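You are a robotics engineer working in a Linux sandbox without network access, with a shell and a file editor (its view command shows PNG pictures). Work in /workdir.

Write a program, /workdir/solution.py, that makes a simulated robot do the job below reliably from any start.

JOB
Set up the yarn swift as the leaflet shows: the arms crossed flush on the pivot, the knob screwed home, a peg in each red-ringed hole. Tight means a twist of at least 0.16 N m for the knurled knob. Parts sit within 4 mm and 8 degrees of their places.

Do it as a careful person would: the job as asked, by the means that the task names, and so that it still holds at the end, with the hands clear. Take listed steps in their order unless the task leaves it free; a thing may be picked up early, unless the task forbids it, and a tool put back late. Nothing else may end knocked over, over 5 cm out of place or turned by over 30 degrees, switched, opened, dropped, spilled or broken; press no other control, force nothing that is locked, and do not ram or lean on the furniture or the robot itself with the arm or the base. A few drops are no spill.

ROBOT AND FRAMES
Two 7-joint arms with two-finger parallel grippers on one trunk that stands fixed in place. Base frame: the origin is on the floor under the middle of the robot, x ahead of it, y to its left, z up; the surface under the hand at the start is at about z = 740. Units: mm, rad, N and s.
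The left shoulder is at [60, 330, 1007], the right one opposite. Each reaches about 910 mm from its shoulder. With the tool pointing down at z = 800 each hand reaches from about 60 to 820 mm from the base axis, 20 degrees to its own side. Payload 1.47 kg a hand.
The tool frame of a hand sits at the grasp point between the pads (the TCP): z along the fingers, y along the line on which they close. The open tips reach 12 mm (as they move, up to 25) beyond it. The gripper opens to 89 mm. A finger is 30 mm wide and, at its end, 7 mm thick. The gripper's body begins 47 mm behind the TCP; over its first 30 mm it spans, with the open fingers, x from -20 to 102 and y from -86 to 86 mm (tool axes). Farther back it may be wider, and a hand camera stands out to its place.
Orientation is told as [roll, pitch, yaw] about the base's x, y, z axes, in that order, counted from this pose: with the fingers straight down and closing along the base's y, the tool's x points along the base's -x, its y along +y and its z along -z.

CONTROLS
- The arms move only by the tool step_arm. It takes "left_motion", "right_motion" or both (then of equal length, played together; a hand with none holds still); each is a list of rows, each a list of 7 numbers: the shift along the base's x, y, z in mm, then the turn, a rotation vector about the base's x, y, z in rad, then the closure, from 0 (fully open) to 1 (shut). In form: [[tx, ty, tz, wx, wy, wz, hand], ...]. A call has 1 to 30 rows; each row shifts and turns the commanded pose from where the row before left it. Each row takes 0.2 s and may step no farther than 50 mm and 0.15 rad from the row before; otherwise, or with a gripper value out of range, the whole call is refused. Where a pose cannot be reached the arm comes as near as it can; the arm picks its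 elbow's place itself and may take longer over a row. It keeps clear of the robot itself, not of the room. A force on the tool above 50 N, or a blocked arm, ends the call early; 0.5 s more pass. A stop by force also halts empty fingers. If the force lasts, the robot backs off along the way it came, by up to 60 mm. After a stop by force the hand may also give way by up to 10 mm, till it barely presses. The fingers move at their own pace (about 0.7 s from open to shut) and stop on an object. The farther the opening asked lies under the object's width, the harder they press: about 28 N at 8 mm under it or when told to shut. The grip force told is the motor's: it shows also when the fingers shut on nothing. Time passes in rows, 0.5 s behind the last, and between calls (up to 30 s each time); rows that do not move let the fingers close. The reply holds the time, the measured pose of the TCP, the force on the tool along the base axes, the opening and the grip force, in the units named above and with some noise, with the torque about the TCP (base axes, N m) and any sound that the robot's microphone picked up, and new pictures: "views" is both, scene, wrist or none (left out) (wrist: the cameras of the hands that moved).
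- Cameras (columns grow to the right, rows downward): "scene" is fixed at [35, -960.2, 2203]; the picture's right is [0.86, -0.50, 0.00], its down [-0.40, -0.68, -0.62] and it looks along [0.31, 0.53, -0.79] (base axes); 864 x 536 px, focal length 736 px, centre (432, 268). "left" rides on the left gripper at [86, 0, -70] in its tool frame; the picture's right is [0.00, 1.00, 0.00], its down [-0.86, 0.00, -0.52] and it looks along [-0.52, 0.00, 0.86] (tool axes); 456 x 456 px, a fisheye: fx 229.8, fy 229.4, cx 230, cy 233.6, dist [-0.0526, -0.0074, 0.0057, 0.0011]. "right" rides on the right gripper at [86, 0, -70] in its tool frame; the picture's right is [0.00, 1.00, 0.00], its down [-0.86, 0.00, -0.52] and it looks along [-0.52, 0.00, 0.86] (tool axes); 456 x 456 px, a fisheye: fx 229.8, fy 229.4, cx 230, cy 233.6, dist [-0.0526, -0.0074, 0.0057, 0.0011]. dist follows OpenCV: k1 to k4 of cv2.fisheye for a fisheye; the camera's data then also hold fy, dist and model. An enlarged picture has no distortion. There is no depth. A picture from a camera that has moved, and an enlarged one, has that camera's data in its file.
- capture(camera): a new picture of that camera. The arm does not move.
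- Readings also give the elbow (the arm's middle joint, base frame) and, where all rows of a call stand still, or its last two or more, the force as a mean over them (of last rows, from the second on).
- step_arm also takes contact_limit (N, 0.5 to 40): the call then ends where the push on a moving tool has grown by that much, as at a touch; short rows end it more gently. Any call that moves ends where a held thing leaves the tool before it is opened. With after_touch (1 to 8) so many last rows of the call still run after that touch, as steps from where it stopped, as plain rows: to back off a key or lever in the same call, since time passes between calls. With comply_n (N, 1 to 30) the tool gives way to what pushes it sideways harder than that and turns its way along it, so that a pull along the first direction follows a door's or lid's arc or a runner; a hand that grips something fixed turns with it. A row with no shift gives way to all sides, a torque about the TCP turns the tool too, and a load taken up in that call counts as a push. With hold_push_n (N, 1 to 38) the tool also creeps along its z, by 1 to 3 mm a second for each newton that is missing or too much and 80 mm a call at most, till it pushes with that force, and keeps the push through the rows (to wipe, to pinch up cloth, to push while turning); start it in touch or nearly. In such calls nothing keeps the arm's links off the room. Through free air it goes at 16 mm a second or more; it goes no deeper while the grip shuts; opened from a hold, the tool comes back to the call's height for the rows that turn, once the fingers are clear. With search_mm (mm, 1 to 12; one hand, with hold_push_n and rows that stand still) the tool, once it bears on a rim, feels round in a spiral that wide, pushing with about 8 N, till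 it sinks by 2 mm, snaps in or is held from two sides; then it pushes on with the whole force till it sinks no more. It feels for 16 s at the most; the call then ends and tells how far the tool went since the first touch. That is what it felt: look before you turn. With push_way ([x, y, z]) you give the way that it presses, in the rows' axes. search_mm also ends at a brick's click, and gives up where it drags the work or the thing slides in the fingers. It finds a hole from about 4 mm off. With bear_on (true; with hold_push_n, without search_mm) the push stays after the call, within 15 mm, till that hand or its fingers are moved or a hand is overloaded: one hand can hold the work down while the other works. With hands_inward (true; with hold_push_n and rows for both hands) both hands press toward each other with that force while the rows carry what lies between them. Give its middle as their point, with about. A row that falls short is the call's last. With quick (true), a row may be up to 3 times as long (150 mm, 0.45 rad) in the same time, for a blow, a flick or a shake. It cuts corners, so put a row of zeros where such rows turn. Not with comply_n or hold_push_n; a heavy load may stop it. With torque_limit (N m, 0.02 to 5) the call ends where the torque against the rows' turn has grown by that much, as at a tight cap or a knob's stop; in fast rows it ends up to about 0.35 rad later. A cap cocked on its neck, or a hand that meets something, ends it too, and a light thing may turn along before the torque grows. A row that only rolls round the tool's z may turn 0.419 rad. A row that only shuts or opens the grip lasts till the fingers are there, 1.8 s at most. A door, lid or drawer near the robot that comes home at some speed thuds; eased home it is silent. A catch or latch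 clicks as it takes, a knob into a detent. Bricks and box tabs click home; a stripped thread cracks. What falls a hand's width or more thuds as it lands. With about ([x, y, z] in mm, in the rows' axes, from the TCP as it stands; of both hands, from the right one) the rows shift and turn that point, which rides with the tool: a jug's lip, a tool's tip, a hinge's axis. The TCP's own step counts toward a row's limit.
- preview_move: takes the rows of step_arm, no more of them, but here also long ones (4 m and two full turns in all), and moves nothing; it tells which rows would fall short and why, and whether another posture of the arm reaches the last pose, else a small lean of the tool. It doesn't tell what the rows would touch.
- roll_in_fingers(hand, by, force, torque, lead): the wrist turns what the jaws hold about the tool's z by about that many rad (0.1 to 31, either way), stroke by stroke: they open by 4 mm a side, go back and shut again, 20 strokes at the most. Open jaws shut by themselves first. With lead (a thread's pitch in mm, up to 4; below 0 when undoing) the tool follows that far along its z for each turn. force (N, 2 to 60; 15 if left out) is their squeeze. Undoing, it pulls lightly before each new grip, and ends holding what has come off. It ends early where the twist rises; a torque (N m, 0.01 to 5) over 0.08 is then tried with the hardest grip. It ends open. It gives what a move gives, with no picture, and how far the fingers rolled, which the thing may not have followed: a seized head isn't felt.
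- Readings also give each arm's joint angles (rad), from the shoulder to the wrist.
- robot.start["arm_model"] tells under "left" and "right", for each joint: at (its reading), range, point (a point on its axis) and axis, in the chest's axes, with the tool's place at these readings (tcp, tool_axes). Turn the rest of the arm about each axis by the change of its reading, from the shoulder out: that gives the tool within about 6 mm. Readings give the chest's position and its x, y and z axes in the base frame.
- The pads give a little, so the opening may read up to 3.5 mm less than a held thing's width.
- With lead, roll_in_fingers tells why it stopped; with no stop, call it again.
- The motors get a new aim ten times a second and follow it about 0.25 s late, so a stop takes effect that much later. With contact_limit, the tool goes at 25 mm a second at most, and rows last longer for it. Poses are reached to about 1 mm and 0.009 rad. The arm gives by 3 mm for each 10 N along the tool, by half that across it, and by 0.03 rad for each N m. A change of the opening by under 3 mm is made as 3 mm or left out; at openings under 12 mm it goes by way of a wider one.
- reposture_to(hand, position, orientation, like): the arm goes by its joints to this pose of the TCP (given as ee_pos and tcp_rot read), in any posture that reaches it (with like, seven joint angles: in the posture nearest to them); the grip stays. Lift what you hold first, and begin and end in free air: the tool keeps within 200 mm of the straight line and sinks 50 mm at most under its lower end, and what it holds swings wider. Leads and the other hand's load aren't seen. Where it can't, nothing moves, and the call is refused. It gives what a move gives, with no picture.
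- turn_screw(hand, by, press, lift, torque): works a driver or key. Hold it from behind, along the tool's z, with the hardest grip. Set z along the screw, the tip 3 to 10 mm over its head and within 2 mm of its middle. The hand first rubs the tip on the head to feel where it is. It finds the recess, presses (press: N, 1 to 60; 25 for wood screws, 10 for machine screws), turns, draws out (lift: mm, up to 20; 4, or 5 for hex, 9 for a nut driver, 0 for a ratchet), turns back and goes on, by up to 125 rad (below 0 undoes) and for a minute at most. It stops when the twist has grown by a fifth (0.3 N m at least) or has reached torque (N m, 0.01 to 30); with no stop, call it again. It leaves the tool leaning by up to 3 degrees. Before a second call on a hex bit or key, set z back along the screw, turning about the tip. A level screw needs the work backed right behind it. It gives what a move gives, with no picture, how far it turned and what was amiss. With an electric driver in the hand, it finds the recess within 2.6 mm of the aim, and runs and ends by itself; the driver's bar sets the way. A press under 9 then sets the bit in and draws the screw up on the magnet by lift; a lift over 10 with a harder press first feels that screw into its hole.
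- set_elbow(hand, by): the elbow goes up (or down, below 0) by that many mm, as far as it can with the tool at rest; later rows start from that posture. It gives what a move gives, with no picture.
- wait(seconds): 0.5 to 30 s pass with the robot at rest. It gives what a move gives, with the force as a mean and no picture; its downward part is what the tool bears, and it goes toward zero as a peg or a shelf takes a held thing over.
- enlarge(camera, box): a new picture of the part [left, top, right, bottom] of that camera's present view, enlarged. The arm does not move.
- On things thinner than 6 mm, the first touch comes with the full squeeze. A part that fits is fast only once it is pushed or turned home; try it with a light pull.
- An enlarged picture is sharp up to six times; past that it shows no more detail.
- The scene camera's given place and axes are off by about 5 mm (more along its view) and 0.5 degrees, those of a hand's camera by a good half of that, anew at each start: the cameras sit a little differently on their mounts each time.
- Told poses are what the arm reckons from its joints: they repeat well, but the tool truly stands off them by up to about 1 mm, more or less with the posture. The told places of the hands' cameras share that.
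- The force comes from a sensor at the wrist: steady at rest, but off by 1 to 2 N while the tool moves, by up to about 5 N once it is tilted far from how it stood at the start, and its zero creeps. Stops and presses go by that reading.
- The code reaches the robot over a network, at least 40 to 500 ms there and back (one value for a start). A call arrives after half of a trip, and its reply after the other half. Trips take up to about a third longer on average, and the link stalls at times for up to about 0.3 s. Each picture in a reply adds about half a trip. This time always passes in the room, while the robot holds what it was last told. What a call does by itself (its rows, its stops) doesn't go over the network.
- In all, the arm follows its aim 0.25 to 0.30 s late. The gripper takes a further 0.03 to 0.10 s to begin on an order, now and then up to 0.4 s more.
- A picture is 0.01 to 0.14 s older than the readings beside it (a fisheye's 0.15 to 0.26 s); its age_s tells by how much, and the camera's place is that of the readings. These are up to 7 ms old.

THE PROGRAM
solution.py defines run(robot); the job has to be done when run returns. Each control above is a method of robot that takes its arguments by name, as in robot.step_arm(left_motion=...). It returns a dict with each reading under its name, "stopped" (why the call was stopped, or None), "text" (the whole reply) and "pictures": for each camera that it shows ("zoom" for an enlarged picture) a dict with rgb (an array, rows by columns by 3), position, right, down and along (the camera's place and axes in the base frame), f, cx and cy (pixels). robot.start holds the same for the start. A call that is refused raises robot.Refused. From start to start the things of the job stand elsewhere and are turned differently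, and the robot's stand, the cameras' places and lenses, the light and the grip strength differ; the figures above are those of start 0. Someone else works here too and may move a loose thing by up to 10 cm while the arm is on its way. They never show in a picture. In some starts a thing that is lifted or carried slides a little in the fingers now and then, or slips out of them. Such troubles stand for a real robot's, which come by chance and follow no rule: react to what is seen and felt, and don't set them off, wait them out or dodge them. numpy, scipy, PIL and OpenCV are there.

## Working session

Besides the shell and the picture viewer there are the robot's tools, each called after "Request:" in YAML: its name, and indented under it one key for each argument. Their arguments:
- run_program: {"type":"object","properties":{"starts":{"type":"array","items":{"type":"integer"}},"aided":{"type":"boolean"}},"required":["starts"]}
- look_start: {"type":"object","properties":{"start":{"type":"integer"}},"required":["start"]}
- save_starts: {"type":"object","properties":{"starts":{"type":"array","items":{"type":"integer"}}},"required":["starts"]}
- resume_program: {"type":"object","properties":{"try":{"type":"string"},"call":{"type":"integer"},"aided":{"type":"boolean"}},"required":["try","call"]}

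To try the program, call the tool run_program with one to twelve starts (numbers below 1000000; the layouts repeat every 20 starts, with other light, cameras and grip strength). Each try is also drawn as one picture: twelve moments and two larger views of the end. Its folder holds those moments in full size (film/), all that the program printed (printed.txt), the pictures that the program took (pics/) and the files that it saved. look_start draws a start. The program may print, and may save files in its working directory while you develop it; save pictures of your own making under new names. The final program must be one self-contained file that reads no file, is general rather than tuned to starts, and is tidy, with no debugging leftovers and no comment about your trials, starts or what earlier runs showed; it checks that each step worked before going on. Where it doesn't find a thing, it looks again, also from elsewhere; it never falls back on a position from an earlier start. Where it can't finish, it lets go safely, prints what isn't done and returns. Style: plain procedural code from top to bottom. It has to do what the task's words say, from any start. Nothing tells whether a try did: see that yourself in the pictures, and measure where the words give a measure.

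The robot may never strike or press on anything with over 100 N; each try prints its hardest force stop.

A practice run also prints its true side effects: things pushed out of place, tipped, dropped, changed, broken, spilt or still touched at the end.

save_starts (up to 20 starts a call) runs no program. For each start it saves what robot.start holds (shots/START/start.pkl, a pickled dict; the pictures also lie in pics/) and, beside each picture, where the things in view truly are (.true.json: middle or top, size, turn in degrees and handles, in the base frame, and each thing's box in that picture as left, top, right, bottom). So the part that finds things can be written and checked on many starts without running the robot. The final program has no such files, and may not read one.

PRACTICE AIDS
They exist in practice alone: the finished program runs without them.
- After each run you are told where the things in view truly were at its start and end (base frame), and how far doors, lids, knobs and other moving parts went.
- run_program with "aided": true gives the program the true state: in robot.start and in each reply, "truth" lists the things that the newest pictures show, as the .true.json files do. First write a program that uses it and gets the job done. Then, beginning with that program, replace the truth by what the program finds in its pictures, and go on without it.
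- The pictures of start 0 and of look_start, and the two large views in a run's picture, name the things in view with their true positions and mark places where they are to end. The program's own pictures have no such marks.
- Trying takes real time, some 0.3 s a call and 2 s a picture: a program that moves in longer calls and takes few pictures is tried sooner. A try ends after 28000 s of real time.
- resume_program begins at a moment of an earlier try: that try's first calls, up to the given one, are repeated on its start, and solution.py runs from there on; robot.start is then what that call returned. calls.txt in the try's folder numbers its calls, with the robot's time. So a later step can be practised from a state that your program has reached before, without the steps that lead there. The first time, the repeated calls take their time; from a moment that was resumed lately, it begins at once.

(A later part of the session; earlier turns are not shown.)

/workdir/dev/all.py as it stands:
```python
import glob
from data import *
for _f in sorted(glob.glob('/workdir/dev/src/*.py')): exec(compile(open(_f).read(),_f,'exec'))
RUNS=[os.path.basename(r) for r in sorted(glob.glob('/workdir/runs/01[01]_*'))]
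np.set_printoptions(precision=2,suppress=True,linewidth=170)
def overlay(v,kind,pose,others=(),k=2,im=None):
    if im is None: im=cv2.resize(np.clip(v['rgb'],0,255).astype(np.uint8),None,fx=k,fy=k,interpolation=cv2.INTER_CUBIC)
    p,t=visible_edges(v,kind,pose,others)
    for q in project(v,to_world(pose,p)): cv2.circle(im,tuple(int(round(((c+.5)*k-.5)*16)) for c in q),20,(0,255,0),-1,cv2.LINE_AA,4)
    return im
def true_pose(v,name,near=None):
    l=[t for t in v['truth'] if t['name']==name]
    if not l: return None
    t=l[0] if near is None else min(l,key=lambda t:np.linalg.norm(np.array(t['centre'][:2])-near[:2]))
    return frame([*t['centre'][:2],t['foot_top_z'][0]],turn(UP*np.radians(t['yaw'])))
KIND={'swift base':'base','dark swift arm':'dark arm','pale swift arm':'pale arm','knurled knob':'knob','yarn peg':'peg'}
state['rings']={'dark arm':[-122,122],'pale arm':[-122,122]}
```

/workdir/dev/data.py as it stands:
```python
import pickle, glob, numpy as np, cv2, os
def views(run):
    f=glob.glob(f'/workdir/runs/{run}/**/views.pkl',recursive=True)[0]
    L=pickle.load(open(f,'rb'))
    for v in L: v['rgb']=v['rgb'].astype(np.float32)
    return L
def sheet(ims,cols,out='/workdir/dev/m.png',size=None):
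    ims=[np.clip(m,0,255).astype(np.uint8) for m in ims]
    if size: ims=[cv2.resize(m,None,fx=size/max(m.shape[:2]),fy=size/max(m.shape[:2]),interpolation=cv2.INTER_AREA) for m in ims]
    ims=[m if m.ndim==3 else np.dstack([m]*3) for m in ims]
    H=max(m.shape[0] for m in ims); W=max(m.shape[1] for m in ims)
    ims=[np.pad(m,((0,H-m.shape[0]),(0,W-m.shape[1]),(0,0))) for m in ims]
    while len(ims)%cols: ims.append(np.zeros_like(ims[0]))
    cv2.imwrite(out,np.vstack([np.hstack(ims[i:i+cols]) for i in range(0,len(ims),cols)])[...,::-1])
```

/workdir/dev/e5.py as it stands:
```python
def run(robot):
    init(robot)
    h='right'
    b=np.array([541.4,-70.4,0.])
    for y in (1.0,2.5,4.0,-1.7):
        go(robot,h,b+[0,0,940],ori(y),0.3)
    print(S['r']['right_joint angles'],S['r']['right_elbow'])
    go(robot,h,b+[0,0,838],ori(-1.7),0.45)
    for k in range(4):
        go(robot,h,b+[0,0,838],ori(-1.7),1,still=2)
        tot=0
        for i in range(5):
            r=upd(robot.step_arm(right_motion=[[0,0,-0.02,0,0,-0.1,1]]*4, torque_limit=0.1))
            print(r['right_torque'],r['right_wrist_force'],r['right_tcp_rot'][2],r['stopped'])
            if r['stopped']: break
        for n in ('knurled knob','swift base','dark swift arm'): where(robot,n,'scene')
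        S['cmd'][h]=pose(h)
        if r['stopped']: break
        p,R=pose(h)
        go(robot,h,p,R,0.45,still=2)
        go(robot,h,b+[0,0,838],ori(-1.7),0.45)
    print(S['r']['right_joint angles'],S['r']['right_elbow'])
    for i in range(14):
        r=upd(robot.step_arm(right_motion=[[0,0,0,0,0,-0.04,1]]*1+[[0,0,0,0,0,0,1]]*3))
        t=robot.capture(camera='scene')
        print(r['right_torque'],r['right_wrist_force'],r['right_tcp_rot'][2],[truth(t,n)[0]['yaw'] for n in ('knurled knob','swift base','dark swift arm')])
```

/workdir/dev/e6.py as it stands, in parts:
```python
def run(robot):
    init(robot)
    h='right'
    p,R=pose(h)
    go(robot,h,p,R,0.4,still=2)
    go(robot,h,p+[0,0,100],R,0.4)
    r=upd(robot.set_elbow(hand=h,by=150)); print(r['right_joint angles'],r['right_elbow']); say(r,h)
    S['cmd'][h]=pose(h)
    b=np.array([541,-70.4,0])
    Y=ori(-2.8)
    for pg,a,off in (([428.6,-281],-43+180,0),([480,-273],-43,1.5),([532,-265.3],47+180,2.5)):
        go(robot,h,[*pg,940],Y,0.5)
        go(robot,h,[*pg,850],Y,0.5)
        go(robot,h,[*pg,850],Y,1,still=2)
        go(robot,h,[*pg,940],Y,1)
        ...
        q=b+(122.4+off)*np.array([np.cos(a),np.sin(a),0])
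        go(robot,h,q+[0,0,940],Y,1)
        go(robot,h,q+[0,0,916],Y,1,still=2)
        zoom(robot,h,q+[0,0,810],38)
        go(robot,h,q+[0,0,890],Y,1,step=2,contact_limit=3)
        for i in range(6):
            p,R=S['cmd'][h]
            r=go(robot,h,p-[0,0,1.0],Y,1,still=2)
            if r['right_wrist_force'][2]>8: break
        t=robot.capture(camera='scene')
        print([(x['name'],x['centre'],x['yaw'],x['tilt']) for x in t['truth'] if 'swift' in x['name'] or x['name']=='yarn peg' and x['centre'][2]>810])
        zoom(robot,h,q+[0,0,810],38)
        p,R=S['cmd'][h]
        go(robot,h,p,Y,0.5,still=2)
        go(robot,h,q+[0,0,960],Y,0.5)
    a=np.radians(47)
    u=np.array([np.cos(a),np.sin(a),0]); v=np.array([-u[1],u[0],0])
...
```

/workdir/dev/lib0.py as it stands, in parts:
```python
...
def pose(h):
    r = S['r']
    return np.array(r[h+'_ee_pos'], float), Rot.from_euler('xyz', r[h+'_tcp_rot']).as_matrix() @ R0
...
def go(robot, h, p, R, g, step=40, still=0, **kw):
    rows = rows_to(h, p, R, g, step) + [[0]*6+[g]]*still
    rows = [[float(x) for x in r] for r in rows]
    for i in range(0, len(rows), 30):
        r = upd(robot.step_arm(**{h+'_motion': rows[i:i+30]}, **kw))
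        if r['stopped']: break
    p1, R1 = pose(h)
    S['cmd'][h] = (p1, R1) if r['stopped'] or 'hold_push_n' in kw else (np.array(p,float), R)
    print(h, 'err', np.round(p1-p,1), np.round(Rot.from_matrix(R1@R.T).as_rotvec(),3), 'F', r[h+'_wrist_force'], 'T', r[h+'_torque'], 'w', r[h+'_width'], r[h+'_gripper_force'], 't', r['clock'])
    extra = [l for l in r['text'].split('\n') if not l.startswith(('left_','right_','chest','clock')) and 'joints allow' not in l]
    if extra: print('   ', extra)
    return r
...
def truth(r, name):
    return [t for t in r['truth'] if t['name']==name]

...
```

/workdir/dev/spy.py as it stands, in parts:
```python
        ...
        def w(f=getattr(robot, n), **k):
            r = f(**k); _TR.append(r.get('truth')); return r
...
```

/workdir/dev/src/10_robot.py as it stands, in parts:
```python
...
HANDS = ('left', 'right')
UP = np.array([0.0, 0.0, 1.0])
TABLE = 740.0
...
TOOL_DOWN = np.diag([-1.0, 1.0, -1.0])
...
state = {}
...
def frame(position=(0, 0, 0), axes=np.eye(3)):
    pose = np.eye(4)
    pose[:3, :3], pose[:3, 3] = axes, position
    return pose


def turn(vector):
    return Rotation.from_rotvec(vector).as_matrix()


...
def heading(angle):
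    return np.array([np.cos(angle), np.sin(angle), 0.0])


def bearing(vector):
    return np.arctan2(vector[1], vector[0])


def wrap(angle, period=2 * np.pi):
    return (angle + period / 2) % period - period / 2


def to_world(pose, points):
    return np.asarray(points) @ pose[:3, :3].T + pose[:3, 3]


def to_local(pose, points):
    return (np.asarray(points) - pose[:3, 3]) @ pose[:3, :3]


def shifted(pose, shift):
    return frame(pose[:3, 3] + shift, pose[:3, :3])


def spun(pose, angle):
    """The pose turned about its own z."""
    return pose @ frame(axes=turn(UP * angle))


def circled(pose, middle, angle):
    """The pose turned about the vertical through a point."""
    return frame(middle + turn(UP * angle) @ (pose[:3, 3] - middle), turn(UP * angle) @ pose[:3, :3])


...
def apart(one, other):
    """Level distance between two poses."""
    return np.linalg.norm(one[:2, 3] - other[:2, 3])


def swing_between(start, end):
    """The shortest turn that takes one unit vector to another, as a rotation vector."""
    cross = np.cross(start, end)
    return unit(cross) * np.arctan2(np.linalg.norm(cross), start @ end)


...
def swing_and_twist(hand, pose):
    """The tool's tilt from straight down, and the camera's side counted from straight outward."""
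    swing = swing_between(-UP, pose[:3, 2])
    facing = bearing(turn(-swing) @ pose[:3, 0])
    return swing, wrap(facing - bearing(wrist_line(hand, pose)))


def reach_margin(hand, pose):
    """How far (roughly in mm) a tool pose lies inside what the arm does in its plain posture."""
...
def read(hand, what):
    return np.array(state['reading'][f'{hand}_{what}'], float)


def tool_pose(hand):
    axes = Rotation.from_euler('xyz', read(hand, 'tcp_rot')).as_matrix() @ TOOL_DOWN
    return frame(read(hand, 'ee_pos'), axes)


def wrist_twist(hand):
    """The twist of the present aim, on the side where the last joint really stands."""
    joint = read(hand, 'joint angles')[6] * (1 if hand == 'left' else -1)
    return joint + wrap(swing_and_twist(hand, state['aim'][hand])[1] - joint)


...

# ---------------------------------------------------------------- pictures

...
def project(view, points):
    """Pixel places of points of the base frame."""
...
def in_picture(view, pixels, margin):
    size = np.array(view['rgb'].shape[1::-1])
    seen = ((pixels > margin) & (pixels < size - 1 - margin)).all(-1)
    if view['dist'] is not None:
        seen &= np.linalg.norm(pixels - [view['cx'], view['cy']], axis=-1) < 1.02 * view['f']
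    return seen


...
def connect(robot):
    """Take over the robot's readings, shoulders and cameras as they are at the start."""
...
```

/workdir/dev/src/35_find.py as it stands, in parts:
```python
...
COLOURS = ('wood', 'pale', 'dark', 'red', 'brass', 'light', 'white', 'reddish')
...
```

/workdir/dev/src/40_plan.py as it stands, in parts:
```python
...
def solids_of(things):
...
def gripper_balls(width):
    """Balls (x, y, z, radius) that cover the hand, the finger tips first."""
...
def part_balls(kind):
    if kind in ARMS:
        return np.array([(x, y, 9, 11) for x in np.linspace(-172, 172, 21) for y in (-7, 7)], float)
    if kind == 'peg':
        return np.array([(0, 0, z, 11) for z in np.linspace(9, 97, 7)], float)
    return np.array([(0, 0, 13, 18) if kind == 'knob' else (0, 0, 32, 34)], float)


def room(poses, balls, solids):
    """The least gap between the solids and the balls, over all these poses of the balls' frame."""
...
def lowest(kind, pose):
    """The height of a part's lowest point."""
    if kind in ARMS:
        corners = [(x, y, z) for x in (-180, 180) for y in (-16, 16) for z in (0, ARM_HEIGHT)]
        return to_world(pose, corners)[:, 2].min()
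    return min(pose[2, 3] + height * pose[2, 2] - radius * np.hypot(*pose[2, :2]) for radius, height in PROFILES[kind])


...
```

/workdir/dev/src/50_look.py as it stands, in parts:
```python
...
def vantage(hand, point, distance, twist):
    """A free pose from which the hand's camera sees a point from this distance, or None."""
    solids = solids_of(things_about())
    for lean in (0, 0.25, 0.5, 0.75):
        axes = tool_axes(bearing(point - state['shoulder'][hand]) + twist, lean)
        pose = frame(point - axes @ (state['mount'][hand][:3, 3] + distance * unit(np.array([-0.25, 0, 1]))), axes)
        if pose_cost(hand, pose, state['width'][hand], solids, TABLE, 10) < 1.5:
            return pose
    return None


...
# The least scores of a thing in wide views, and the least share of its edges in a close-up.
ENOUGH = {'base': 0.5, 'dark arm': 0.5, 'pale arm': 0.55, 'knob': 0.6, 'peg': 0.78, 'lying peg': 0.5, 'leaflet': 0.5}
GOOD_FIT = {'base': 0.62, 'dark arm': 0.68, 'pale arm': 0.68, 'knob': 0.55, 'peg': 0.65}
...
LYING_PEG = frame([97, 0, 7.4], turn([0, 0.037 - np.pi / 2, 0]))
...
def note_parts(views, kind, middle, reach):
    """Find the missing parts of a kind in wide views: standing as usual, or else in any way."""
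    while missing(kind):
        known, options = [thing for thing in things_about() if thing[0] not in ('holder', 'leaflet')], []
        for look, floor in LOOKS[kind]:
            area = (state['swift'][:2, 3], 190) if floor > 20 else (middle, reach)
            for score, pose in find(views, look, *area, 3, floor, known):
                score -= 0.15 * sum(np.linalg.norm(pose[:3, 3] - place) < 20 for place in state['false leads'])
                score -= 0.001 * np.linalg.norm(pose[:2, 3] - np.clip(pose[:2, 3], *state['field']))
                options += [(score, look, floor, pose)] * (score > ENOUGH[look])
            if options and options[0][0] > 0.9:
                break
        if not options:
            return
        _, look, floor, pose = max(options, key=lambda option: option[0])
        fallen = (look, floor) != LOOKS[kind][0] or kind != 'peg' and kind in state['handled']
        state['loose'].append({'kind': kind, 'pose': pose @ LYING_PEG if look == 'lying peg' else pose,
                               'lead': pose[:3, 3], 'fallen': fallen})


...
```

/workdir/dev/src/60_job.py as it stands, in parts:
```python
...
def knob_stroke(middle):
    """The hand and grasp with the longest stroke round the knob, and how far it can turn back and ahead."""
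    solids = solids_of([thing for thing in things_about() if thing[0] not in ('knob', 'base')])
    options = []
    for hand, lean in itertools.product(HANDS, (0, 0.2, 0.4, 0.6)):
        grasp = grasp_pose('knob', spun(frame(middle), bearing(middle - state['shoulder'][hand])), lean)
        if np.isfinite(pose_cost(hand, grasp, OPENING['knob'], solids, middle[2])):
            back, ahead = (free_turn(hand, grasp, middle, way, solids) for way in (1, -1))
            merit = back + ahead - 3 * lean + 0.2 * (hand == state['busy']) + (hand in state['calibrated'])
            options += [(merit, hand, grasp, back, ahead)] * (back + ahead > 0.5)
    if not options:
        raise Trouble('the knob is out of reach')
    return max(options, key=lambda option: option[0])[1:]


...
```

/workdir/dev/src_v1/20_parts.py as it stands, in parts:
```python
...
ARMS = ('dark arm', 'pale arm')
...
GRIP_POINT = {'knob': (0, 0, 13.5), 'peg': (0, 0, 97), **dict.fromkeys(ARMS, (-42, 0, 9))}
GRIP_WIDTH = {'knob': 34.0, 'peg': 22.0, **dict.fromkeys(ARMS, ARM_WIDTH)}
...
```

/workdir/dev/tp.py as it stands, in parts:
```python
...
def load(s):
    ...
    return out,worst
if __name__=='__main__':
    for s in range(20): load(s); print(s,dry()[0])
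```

```bash
cd /workdir && python - <<'EOF'
p='dev/src/50_look.py'; s=open(p).read()
s=s.replace("""                options += [(score, look, floor, pose)] * (score > ENOUGH[look])
""","""                if score > ENOUGH[look]:
                    options.append((score, look, floor, pose))
""")
open(p,'w').write(s)
p='dev/src/60_job.py'; s=open(p).read()
s=s.replace("""            options += [(merit, hand, grasp, back, ahead)] * (back + ahead > 0.5)
""","""            if back + ahead > 0.5:
                options.append((merit, hand, grasp, back, ahead))
""")
open(p,'w').write(s)
EOF
cat > dev/mock.py <<'EOF'
# logic test: kinematic mock robot, find/fit answered from the truth. usage: mock.py MODE first last [-v]
import sys,pickle,json,time,io,contextlib,traceback
import all as A
from all import *
G=A.__dict__
class Refused(Exception): pass
class Mock:
    Refused=Refused
    def __init__(s,seed,mode):
        s.rng=np.random.default_rng(seed); L=seed%20; s.start=pickle.load(open(f'/workdir/shots/{L}/start.pkl','rb')); s.mode=mode
        T={}
        for f in glob.glob(f'/workdir/shots/{L}/pics/*.true.json'):
            J=json.load(open(f)); J=J if isinstance(J,list) else J['things']
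            for t in J: T[(t['name'],tuple(t['centre']))]=t
        P=lambda t:frame([*t['centre'][:2],t['foot_top_z'][0]],turn(UP*np.radians(t['yaw'])))
        s.parts=[dict(kind=KIND[k[0]],pose=P(t),on=False) for k,t in T.items() if k[0] in KIND]
        s.base=[p for p in s.parts if p['kind']=='base'][0]; s.base['on']=True
        s.leaf=[frame([*t['centre'][:2],TABLE],turn(UP*np.radians(t['yaw']+90)))@frame([-96.5,0,0]) for k,t in T.items() if k[0]=='leaflet']
        s.holes=[p['pose'].copy() for p in s.parts if p['kind']=='peg']
        connect(s); s.pose={h:tool_pose(h) for h in HANDS}; s.w={h:88.9 for h in HANDS}; s.held={}; s.screw=0; s.tq=0; s.clock=0; s.notes=[]; s.j7={h:wrist_twist(h) for h in HANDS}
        s.grips=0; s.event=int(s.rng.integers(1,8)); s.since=0; s.delay=s.rng.integers(1,9); s.done=False
    def note(s,t):
        if t not in s.notes: s.notes.append(t)
    def reply(s,stop=None):
        r={'stopped':stop,'text':'','clock':s.clock}
        for h in HANDS:
            r.update({h+'_ee_pos':s.pose[h][:3,3].tolist(),h+'_tcp_rot':Rotation.from_matrix(s.pose[h][:3,:3]@TOOL_DOWN).as_euler('xyz').tolist(),h+'_width':s.w[h],h+'_wrist_force':[0,0,0],h+'_torque':[0,0,s.tq],h+'_gripper_force':0,
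              h+'_joint angles':[0]*6+[s.j7[h]*(1 if h=='left' else -1)]})
        return r
    def pic(s,h): return dict(s.start['pictures'][h])
    def capture(s,camera): return {'pictures':{camera:s.pic(camera)}}
    def enlarge(s,camera,box):
        assert 0<=box[0]<box[2]<=456 and 0<=box[1]<box[3]<=456,box
        return {'pictures':{'zoom':s.pic(camera)}}
    def set_elbow(s,**k): return s.reply()
    def support(s,p):
        k,q=p['kind'],p['pose']; d=apart(q,s.base['pose'])
        if k in ARMS and d<2: return 790
        if k=='knob' and d<2 and q[2,2]>.99: return 816
        if k=='peg' and q[2,2]>.99:
            if any(apart(q,h)<2 for h in s.holes): return 747
            if any(o['on'] and o['kind'] in ARMS and min(np.linalg.norm(to_world(o['pose'],[x,0,0])[:2]-q[:2,3]) for x in (-122,122))<2 for o in s.parts): return 795
        return 740
    def free(s,p,pose,gap=3):
        sol=solids_of([(o['kind'],o['pose']) for o in s.parts if o is not p]+[('leaflet',l) for l in s.leaf]+[('holder',h) for h in s.holes])
        return room([pose],part_balls(p['kind']),sol)>gap
    def fall(s,p):
        k=p['kind']; at=to_world(p['pose'],GRIP_POINT[k] if k not in ARMS else (0,0,0))
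        for n in range(500):
            ax=turn(UP*(s.rng.uniform(0,7) if k not in ARMS else bearing(p['pose'][:3,0])+s.rng.normal()*.3))
            if k=='peg': ax=ax@LYING_PEG[:3,:3]
            if k=='knob': ax=ax@turn([0,s.rng.choice([0,np.pi/2,np.pi]),0])
            q=frame(at+np.r_[s.rng.normal(size=2)*(30+n),0]-ax@(GRIP_POINT[k] if k not in ARMS else (0,0,0)),ax); q=shifted(q,UP*(TABLE-lowest(k,q)))
            if s.free(p,q): break
        p['pose']=q; s.note(f'fell {k} {to_world(q,GRIP_POINT[k])[:2].round()} up {q[2,2]:.0f}')
    def shove(s):
        for n in range(200):
            d=heading(s.rng.uniform(0,7))*s.rng.uniform(60,100); p=s.parts[s.rng.integers(len(s.parts))] if s.rng.random()<.5 else s.base
            if any(p is o for o,_ in s.held.values()): continue
            group=[o for o in s.parts if o['on']] if p['on'] else [o for o in s.parts if o['kind']=='peg' and not o['on'] and not any(o is x for x,_ in s.held.values())] if p['kind']=='peg' else [p]
            rest=[o for o in s.parts if not any(o is g for g in group) and not any(o is x for x,_ in s.held.values())]
            sol=solids_of([(o['kind'],o['pose']) for o in rest]+[('leaflet',l) for l in s.leaf]+[('holder',h) for h in s.holes if p['on'] or p['kind']!='peg'])
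            if any(room([shifted(g['pose'],d)],part_balls(g['kind']) if g['kind']!='base' else np.array([[0,0,5,82.]]),sol)<2 for g in group): continue
            if min(np.linalg.norm((p['pose'][:3,3]+d-state['shoulder'][h])[:2]) for h in HANDS)>720: continue
            for g in group: g['pose']=shifted(g['pose'],d)
            if p['kind']=='peg' and not p['on']: s.holes=[shifted(h,d) for h in s.holes]
            return s.note(f"shoved {'swift' if p['on'] else p['kind']} to {p['pose'][:2,3].round()}")
    def step_arm(s,left_motion=None,right_motion=None,contact_limit=None,torque_limit=None):
        h='left' if left_motion else 'right'; rows=np.array(left_motion or right_motion); assert 0<len(rows)<=30; s.clock+=.8+.2*len(rows)
        for row in rows:
            old=s.pose[h]; roll=not row[:3].any() and np.linalg.norm(np.cross(row[3:6],old[:3,2]))<1e-3
            if np.linalg.norm(row[:3])>50 or np.linalg.norm(row[3:6])>(.419 if roll else .15): s.note('REFUSED'); raise Refused(str(row))
            new=frame(old[:3,3]+row[:3],turn(row[3:6])@old[:3,:3]); w=88.9*(1-row[6])
            if reach_margin(h,new)<-15 and s.clock>20: s.note(f'reach {h} {reach_margin(h,new)//20*20:.0f}')
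            if h in s.held and w>GRIP_WIDTH[s.held[h][0]['kind']]:
                p=s.held.pop(h)[0]; sup=s.support(p); s.tq=0
                if p['on']: pass
                elif abs(lowest(p['kind'],p['pose'])-sup)>3: s.fall(p); s.note('RELEASED IN AIR')
                else: p['on']=sup>760
            if h not in s.held and w<5<s.w[h]:
                for p in s.parts:
                    if p['kind']!='base' and (abs(to_local(old,to_world(p['pose'],GRIP_POINT[p['kind']]))-[0,0,12])<[12,6,13]).all():
                        s.held[h]=(p,np.linalg.inv(old)@p['pose'])
                        if not (p['kind']=='knob' and p['on']): p['on']=False; s.grips+=1; s.since=0
            s.w[h]=GRIP_WIDTH[s.held[h][0]['kind']] if h in s.held else w
            s.pose[h]=new; s.j7[h]+=wrap(swing_and_twist(h,new)[1]-s.j7[h])
            if h in s.held:
                p,hold=s.held[h]
                if p['on']:
                    s.screw-=row[5]; p['pose'][2,3]=max(808.5,816-s.screw*.2); s.tq=max(0,s.screw-38)*.6
                    if torque_limit and s.tq>torque_limit: return s.reply('torque')
                    continue
                p['pose']=new@hold; under=s.support(p)-lowest(p['kind'],p['pose'])
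                if under>0 and row[2]<0:
                    s.pose[h]=shifted(new,UP*under); p['pose']=s.pose[h]@hold
                    if not contact_limit: s.note('RAM')
                    return s.reply('force')
                s.since+=np.linalg.norm(row[:3])>5
            elif contact_limit and abs(row[5])>.005:
                for p in s.parts:
                    if p['on'] and p['kind']!='base': p['pose']=circled(p['pose'],s.base['pose'][:3,3],row[5]*.8)
                s.note('spin'); continue
            if s.grips==s.event and s.since>=s.delay+4 and not s.done and h in s.held:
                s.done=True
                if s.mode=='drop': s.fall(s.held.pop(h)[0]); s.w[h]=0; return s.reply('the held thing left the tool')
                if s.mode=='shove': s.shove(); s.calm=s.clock+12
            if s.clock>getattr(s,'calm',0):
                things=[(o['kind'],o['pose']) for o in s.parts if not(h in s.held and o is s.held[h][0])]+[('leaflet',l) for l in s.leaf]
                for k,q in things:
                    sol=solids_of([(k,q)])
                    if np.linalg.norm(q[:3,3]-new[:3,3])>520: continue
                    if room([new],gripper_balls(s.w[h]),sol)<-4: s.note(f'HIT {k} with hand')
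                    if h in s.held and not(k in('base',)+ARMS and s.support(s.held[h][0])>760) and room([s.held[h][0]['pose']],part_balls(s.held[h][0]['kind']),sol)<-5: s.note(f"HIT {k} with {s.held[h][0]['kind']}")
        return s.reply()
def mfind(views,look,middle,reach,count=1,floor=0.0,things=()):
    out=[]; kind=look.replace('lying ','')
    if kind=='leaflet': out=[(.9,l) for l in M.leaf]
    for p in M.parts:
        q=p['pose']
        if p['kind']!=kind or abs(lowest(kind,q)-TABLE-floor)>9 or any(p is o for o,_ in M.held.values()) or any(k==kind and apart(t,q)<15 for k,t in things): continue
        if kind=='peg' and (q[2,2]<.5)!=(look!='peg'): continue
        c=to_world(q,GRIP_POINT[kind]) if kind in('knob','peg') else q[:3,3]
        ang=bearing(-q[:3,2]) if look=='lying peg' else bearing(q[:3,0])%np.pi if kind in ARMS else 0
        if (abs(c[:2]-np.array(middle)[:2])<=np.array(reach)+1).all(): out.append((.95,frame([*(c[:2]+M.rng.normal(size=2)),TABLE+floor],turn(UP*ang))))
    return (out+[(.1,frame([*middle[:2],TABLE+floor]))]*count)[:count]
def mfit(view,kind,guess,spread,pivot=(0,0,0),others=()):
    for p in M.parts:
        q=p['pose']
        if p['kind']!=kind: continue
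        q=max([q,spun(q,np.pi)],key=lambda a:a[:3,0]@guess[:3,0]) if kind in ARMS else frame(q[:3,3],turn(swing_between(guess[:3,2],q[:3,2]))@guess[:3,:3])
        if np.linalg.norm(to_world(q,pivot)-to_world(guess,pivot))<14 and q[:3,2]@guess[:3,2]>.9 and q[:3,0]@guess[:3,0]>.9 and in_picture(view,project(view,to_world(q,pivot)),20): return q,.9
    return guess,.1
def mtop(views,grid,h,*a):
    o=np.zeros((*grid.shape[:2],len(COLOURS))); o[1]=1; return o
G.update(find=mfind,fit=mfit,top_view=mtop)
if __name__=='__main__':
  for seed in range(int(sys.argv[2]),int(sys.argv[3])):
    M=Mock(seed,sys.argv[1]); t0=time.time(); buf=io.StringIO()
    with contextlib.redirect_stdout(buf):
        try: G['run'](M)
        except Exception: print(traceback.format_exc()[-700:])
    L=buf.getvalue().strip().split('\n'); ok=all(p['on'] for p in M.parts) and M.screw>38.3
    odd=not ok or any(n[:3] in('HIT','RAM','REF','REL','rea') for n in M.notes) or len(L)>2
    if odd or '-v' in sys.argv: print(seed,'OK' if ok else 'FAIL',f'{M.clock:.0f}s/{time.time()-t0:.0f}s',M.notes,*(dict.fromkeys(L[:-1]) if ok else dict.fromkeys(L)),flush=True)
    else: print('.',end='',flush=True)
EOF
cd dev; python mock.py none 0 10 > /tmp/a.txt & python mock.py none 10 20 > /tmp/b.txt; wait; cat /tmp/a.txt /tmp/b.txt | cut -c1-900 | head -40
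```

```text
0 FAIL 304s/10s ['HIT dark arm with hand'] Trouble: the fingers did not close on the dark arm. Giving up: still in trouble after 6 attempts. Not done: 1 dark arm not in place, 1 pale arm not in place, 4 peg not in place, 1 knob not in place, the knob not tightened.
.2 FAIL 305s/11s ['HIT dark arm with hand'] Trouble: the fingers did not close on the dark arm. Giving up: still in trouble after 6 attempts. Not done: 1 dark arm not in place, 1 pale arm not in place, 4 peg not in place, 1 knob not in place, the knob not tightened.
...6 FAIL 332s/3s ['HIT pale arm with hand'] Trouble: the fingers did not close on the pale arm. Giving up: still in trouble after 6 attempts. Not done: 1 pale arm not in place, 4 peg not in place, 1 knob not in place, the knob not tightened.
...10 FAIL 327s/3s ['HIT pale arm with hand'] Trouble: the fingers did not close on the pale arm. Giving up: still in trouble after 6 attempts. Not done: 1 pale arm not in place, 4 peg not in place, 1 knob not in place, the knob not tightened.
11 FAIL 348s/2s ['HIT pale arm with hand'] Trouble: the fingers did not close on the pale arm. Giving up: still in trouble after 6 attempts. Not done: 1 pale arm not in place, 4 peg not in place, 1 knob not in place, the knob not tightened.
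12 FAIL 274s/3s ['HIT dark arm with hand'] Trouble: the fingers did not close on the dark arm. Giving up: still in trouble after 6 attempts. Not done: 1 dark arm not in place, 1 pale arm not in place, 4 peg not in place, 1 knob not in place, the knob not tightened.
...16 FAIL 346s/2s ['HIT pale arm with hand'] Trouble: the fingers did not close on the pale arm. Giving up: still in trouble after 6 attempts. Not done: 1 pale arm not in place, 4 peg not in place, 1 knob not in place, the knob not tightened.
17 FAIL 344s/2s ['HIT pale arm with hand'] Trouble: the fingers did not close on the pale arm. Giving up: still in trouble after 6 attempts. Not done: 1 pale arm not in place, 4 peg not in place, 1 knob not in place, the knob not tightened.
18 FAIL 316s/29s ['HIT dark arm with hand'] Trouble: the fingers did not close on the dark arm. Giving up: still in trouble after 6 attempts. Not done: 1 dark arm not in place, 1 pale arm not in place, 4 peg not in place, 1 knob not in place, the knob not tightened.
19 OK 358s/5s ['HIT peg with pale arm']
```

```bash
cd /workdir && ls dev dev/src && wc -l dev/src/*.py && cat dev/build.sh
```

```text
dev:
all.py
ba.py
ba2.py
ba3.py
build.sh
c1.py
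c2.py
data.py
e1.py
e2.py
e3.py
e4.py
e5.py
e6.py
lib0.py
m.png
meas.py
mock.py
mont.py
ov.py
scenes0.png
scenes1.png
scenes2.png
scenes3.png
scenes4.png
show.py
spy.py
src
src_v1
t.py
tf.py
tfit.py
tp.py
ts.py
x1.py
x2.py

dev/src:
10_robot.py
20_parts.py
30_fit.py
35_find.py
40_plan.py
50_look.py
60_job.py
  284 dev/src/10_robot.py
  102 dev/src/20_parts.py
   81 dev/src/30_fit.py
  123 dev/src/35_find.py
  241 dev/src/40_plan.py
  260 dev/src/50_look.py
  438 dev/src/60_job.py
 1529 total
#!/bin/bash
cd /workdir/dev; cat src/*.py > ../solution.py; [ "$1" = dev ] && cat spy.py >> ../solution.py; python -m py_compile ../solution.py && wc -l ../solution.py
```

```bash
cd /workdir && cat dev/mock.py
```

```text
# logic test: kinematic mock robot, find/fit answered from the truth. usage: mock.py MODE first last [-v]
import sys,pickle,json,time,io,contextlib,traceback
import all as A
from all import *
G=A.__dict__
class Refused(Exception): pass
class Mock:
    Refused=Refused
    def __init__(s,seed,mode):
        s.rng=np.random.default_rng(seed); L=seed%20; s.start=pickle.load(open(f'/workdir/shots/{L}/start.pkl','rb')); s.mode=mode
        T={}
        for f in glob.glob(f'/workdir/shots/{L}/pics/*.true.json'):
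            J=json.load(open(f)); J=J if isinstance(J,list) else J['things']
            for t in J: T[(t['name'],tuple(t['centre']))]=t
        P=lambda t:frame([*t['centre'][:2],t['foot_top_z'][0]],turn(UP*np.radians(t['yaw'])))
        s.parts=[dict(kind=KIND[k[0]],pose=P(t),on=False) for k,t in T.items() if k[0] in KIND]
        s.base=[p for p in s.parts if p['kind']=='base'][0]; s.base['on']=True
        s.leaf=[frame([*t['centre'][:2],TABLE],turn(UP*np.radians(t['yaw']+90)))@frame([-96.5,0,0]) for k,t in T.items() if k[0]=='leaflet']
        s.holes=[p['pose'].copy() for p in s.parts if p['kind']=='peg']
        connect(s); s.pose={h:tool_pose(h) for h in HANDS}; s.w={h:88.9 for h in HANDS}; s.held={}; s.screw=0; s.tq=0; s.clock=0; s.notes=[]; s.j7={h:wrist_twist(h) for h in HANDS}
        s.grips=0; s.event=int(s.rng.integers(1,8)); s.since=0; s.delay=s.rng.integers(1,9); s.done=False
    def note(s,t):
        if t not in s.notes: s.notes.append(t)
    def reply(s,stop=None):
        r={'stopped':stop,'text':'','clock':s.clock}
        for h in HANDS:
            r.update({h+'_ee_pos':s.pose[h][:3,3].tolist(),h+'_tcp_rot':Rotation.from_matrix(s.pose[h][:3,:3]@TOOL_DOWN).as_euler('xyz').tolist(),h+'_width':s.w[h],h+'_wrist_force':[0,0,0],h+'_torque':[0,0,s.tq],h+'_gripper_force':0,
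              h+'_joint angles':[0]*6+[s.j7[h]*(1 if h=='left' else -1)]})
        return r
    def pic(s,h): return dict(s.start['pictures'][h])
    def capture(s,camera): return {'pictures':{camera:s.pic(camera)}}
    def enlarge(s,camera,box):
        assert 0<=box[0]<box[2]<=456 and 0<=box[1]<box[3]<=456,box
        return {'pictures':{'zoom':s.pic(camera)}}
    def set_elbow(s,**k): return s.reply()
    def support(s,p):
        k,q=p['kind'],p['pose']; d=apart(q,s.base['pose'])
        if k in ARMS and d<2: return 790
        if k=='knob' and d<2 and q[2,2]>.99: return 816
        if k=='peg' and q[2,2]>.99:
            if any(apart(q,h)<2 for h in s.holes): return 747
            if any(o['on'] and o['kind'] in ARMS and min(np.linalg.norm(to_world(o['pose'],[x,0,0])[:2]-q[:2,3]) for x in (-122,122))<2 for o in s.parts): return 795
        return 740
    def free(s,p,pose,gap=3):
        sol=solids_of([(o['kind'],o['pose']) for o in s.parts if o is not p]+[('leaflet',l) for l in s.leaf]+[('holder',h) for h in s.holes])
        return room([pose],part_balls(p['kind']),sol)>gap
    def fall(s,p):
        k=p['kind']; at=to_world(p['pose'],GRIP_POINT[k] if k not in ARMS else (0,0,0))
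        for n in range(500):
            ax=turn(UP*(s.rng.uniform(0,7) if k not in ARMS else bearing(p['pose'][:3,0])+s.rng.normal()*.3))
            if k=='peg': ax=ax@LYING_PEG[:3,:3]
            if k=='knob': ax=ax@turn([0,s.rng.choice([0,np.pi/2,np.pi]),0])
            q=frame(at+np.r_[s.rng.normal(size=2)*(30+n),0]-ax@(GRIP_POINT[k] if k not in ARMS else (0,0,0)),ax); q=shifted(q,UP*(TABLE-lowest(k,q)))
            if s.free(p,q): break
        p['pose']=q; s.note(f'fell {k} {to_world(q,GRIP_POINT[k])[:2].round()} up {q[2,2]:.0f}')
    def shove(s):
        for n in range(200):
            d=heading(s.rng.uniform(0,7))*s.rng.uniform(60,100); p=s.parts[s.rng.integers(len(s.parts))] if s.rng.random()<.5 else s.base
            if any(p is o for o,_ in s.held.values()): continue
            group=[o for o in s.parts if o['on']] if p['on'] else [o for o in s.parts if o['kind']=='peg' and not o['on'] and not any(o is x for x,_ in s.held.values())] if p['kind']=='peg' else [p]
            rest=[o for o in s.parts if not any(o is g for g in group) and not any(o is x for x,_ in s.held.values())]
            sol=solids_of([(o['kind'],o['pose']) for o in rest]+[('leaflet',l) for l in s.leaf]+[('holder',h) for h in s.holes if p['on'] or p['kind']!='peg'])
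            if any(room([shifted(g['pose'],d)],part_balls(g['kind']) if g['kind']!='base' else np.array([[0,0,5,82.]]),sol)<2 for g in group): continue
            if min(np.linalg.norm((p['pose'][:3,3]+d-state['shoulder'][h])[:2]) for h in HANDS)>720: continue
            for g in group: g['pose']=shifted(g['pose'],d)
            if p['kind']=='peg' and not p['on']: s.holes=[shifted(h,d) for h in s.holes]
            return s.note(f"shoved {'swift' if p['on'] else p['kind']} to {p['pose'][:2,3].round()}")
    def step_arm(s,left_motion=None,right_motion=None,contact_limit=None,torque_limit=None):
        h='left' if left_motion else 'right'; rows=np.array(left_motion or right_motion); assert 0<len(rows)<=30; s.clock+=.8+.2*len(rows)
        for row in rows:
            old=s.pose[h]; roll=not row[:3].any() and np.linalg.norm(np.cross(row[3:6],old[:3,2]))<1e-3
            if np.linalg.norm(row[:3])>50 or np.linalg.norm(row[3:6])>(.419 if roll else .15): s.note('REFUSED'); raise Refused(str(row))
            new=frame(old[:3,3]+row[:3],turn(row[3:6])@old[:3,:3]); w=88.9*(1-row[6])
            if reach_margin(h,new)<-15 and s.clock>20: s.note(f'reach {h} {reach_margin(h,new)//20*20:.0f}')
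            if h in s.held and w>GRIP_WIDTH[s.held[h][0]['kind']]:
                p=s.held.pop(h)[0]; sup=s.support(p); s.tq=0
                if p['on']: pass
                elif abs(lowest(p['kind'],p['pose'])-sup)>3: s.fall(p); s.note('RELEASED IN AIR')
                else: p['on']=sup>760
            if h not in s.held and w<5<s.w[h]:
                for p in s.parts:
                    if p['kind']!='base' and (abs(to_local(old,to_world(p['pose'],GRIP_POINT[p['kind']]))-[0,0,12])<[12,6,13]).all():
                        s.held[h]=(p,np.linalg.inv(old)@p['pose'])
                        if not (p['kind']=='knob' and p['on']): p['on']=False; s.grips+=1; s.since=0
            s.w[h]=GRIP_WIDTH[s.held[h][0]['kind']] if h in s.held else w
            s.pose[h]=new; s.j7[h]+=wrap(swing_and_twist(h,new)[1]-s.j7[h])
            if h in s.held:
                p,hold=s.held[h]
                if p['on']:
                    s.screw-=row[5]; p['pose'][2,3]=max(808.5,816-s.screw*.2); s.tq=max(0,s.screw-38)*.6
                    if torque_limit and s.tq>torque_limit: return s.reply('torque')
                    continue
                p['pose']=new@hold; under=s.support(p)-lowest(p['kind'],p['pose'])
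                if under>0 and row[2]<0:
                    s.pose[h]=shifted(new,UP*under); p['pose']=s.pose[h]@hold
                    if not contact_limit: s.note('RAM')
                    return s.reply('force')
                s.since+=np.linalg.norm(row[:3])>5
            elif contact_limit and abs(row[5])>.005:
                for p in s.parts:
                    if p['on'] and p['kind']!='base': p['pose']=circled(p['pose'],s.base['pose'][:3,3],row[5]*.8)
                s.note('spin'); continue
            if s.grips==s.event and s.since>=s.delay+4 and not s.done and h in s.held:
                s.done=True
                if s.mode=='drop': s.fall(s.held.pop(h)[0]); s.w[h]=0; return s.reply('the held thing left the tool')
                if s.mode=='shove': s.shove(); s.calm=s.clock+12
            if s.clock>getattr(s,'calm',0):
                things=[(o['kind'],o['pose']) for o in s.parts if not(h in s.held and o is s.held[h][0])]+[('leaflet',l) for l in s.leaf]
                for k,q in things:
                    sol=solids_of([(k,q)])
                    if np.linalg.norm(q[:3,3]-new[:3,3])>520: continue
                    if room([new],gripper_balls(s.w[h]),sol)<-4: s.note(f'HIT {k} with hand')
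                    if h in s.held and not(k in('base',)+ARMS and s.support(s.held[h][0])>760) and room([s.held[h][0]['pose']],part_balls(s.held[h][0]['kind']),sol)<-5: s.note(f"HIT {k} with {s.held[h][0]['kind']}")
        return s.reply()
def mfind(views,look,middle,reach,count=1,floor=0.0,things=()):
    out=[]; kind=look.replace('lying ','')
    if kind=='leaflet': out=[(.9,l) for l in M.leaf]
    for p in M.parts:
        q=p['pose']
        if p['kind']!=kind or abs(lowest(kind,q)-TABLE-floor)>9 or any(p is o for o,_ in M.held.values()) or any(k==kind and apart(t,q)<15 for k,t in things): continue
        if kind=='peg' and (q[2,2]<.5)!=(look!='peg'): continue
        c=to_world(q,GRIP_POINT[kind]) if kind in('knob','peg') else q[:3,3]
        ang=bearing(-q[:3,2]) if look=='lying peg' else bearing(q[:3,0])%np.pi if kind in ARMS else 0
        if (abs(c[:2]-np.array(middle)[:2])<=np.array(reach)+1).all(): out.append((.95,frame([*(c[:2]+M.rng.normal(size=2)),TABLE+floor],turn(UP*ang))))
    return (out+[(.1,frame([*middle[:2],TABLE+floor]))]*count)[:count]
def mfit(view,kind,guess,spread,pivot=(0,0,0),others=()):
    for p in M.parts:
        q=p['pose']
        if p['kind']!=kind: continue
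        q=max([q,spun(q,np.pi)],key=lambda a:a[:3,0]@guess[:3,0]) if kind in ARMS else frame(q[:3,3],turn(swing_between(guess[:3,2],q[:3,2]))@guess[:3,:3])
        if np.linalg.norm(to_world(q,pivot)-to_world(guess,pivot))<14 and q[:3,2]@guess[:3,2]>.9 and q[:3,0]@guess[:3,0]>.9 and in_picture(view,project(view,to_world(q,pivot)),20): return q,.9
    return guess,.1
def mtop(views,grid,h,*a):
    o=np.zeros((*grid.shape[:2],len(COLOURS))); o[1]=1; return o
G.update(find=mfind,fit=mfit,top_view=mtop)
if __name__=='__main__':
  for seed in range(int(sys.argv[2]),int(sys.argv[3])):
    M=Mock(seed,sys.argv[1]); t0=time.time(); buf=io.StringIO()
    with contextlib.redirect_stdout(buf):
        try: G['run'](M)
        except Exception: print(traceback.format_exc()[-700:])
    L=buf.getvalue().strip().split('\n'); ok=all(p['on'] for p in M.parts) and M.screw>38.3
    odd=not ok or any(n[:3] in('HIT','RAM','REF','REL','rea') for n in M.notes) or len(L)>2
    if odd or '-v' in sys.argv: print(seed,'OK' if ok else 'FAIL',f'{M.clock:.0f}s/{time.time()-t0:.0f}s',M.notes,*(dict.fromkeys(L[:-1]) if ok else dict.fromkeys(L)),flush=True)
    else: print('.',end='',flush=True)
```

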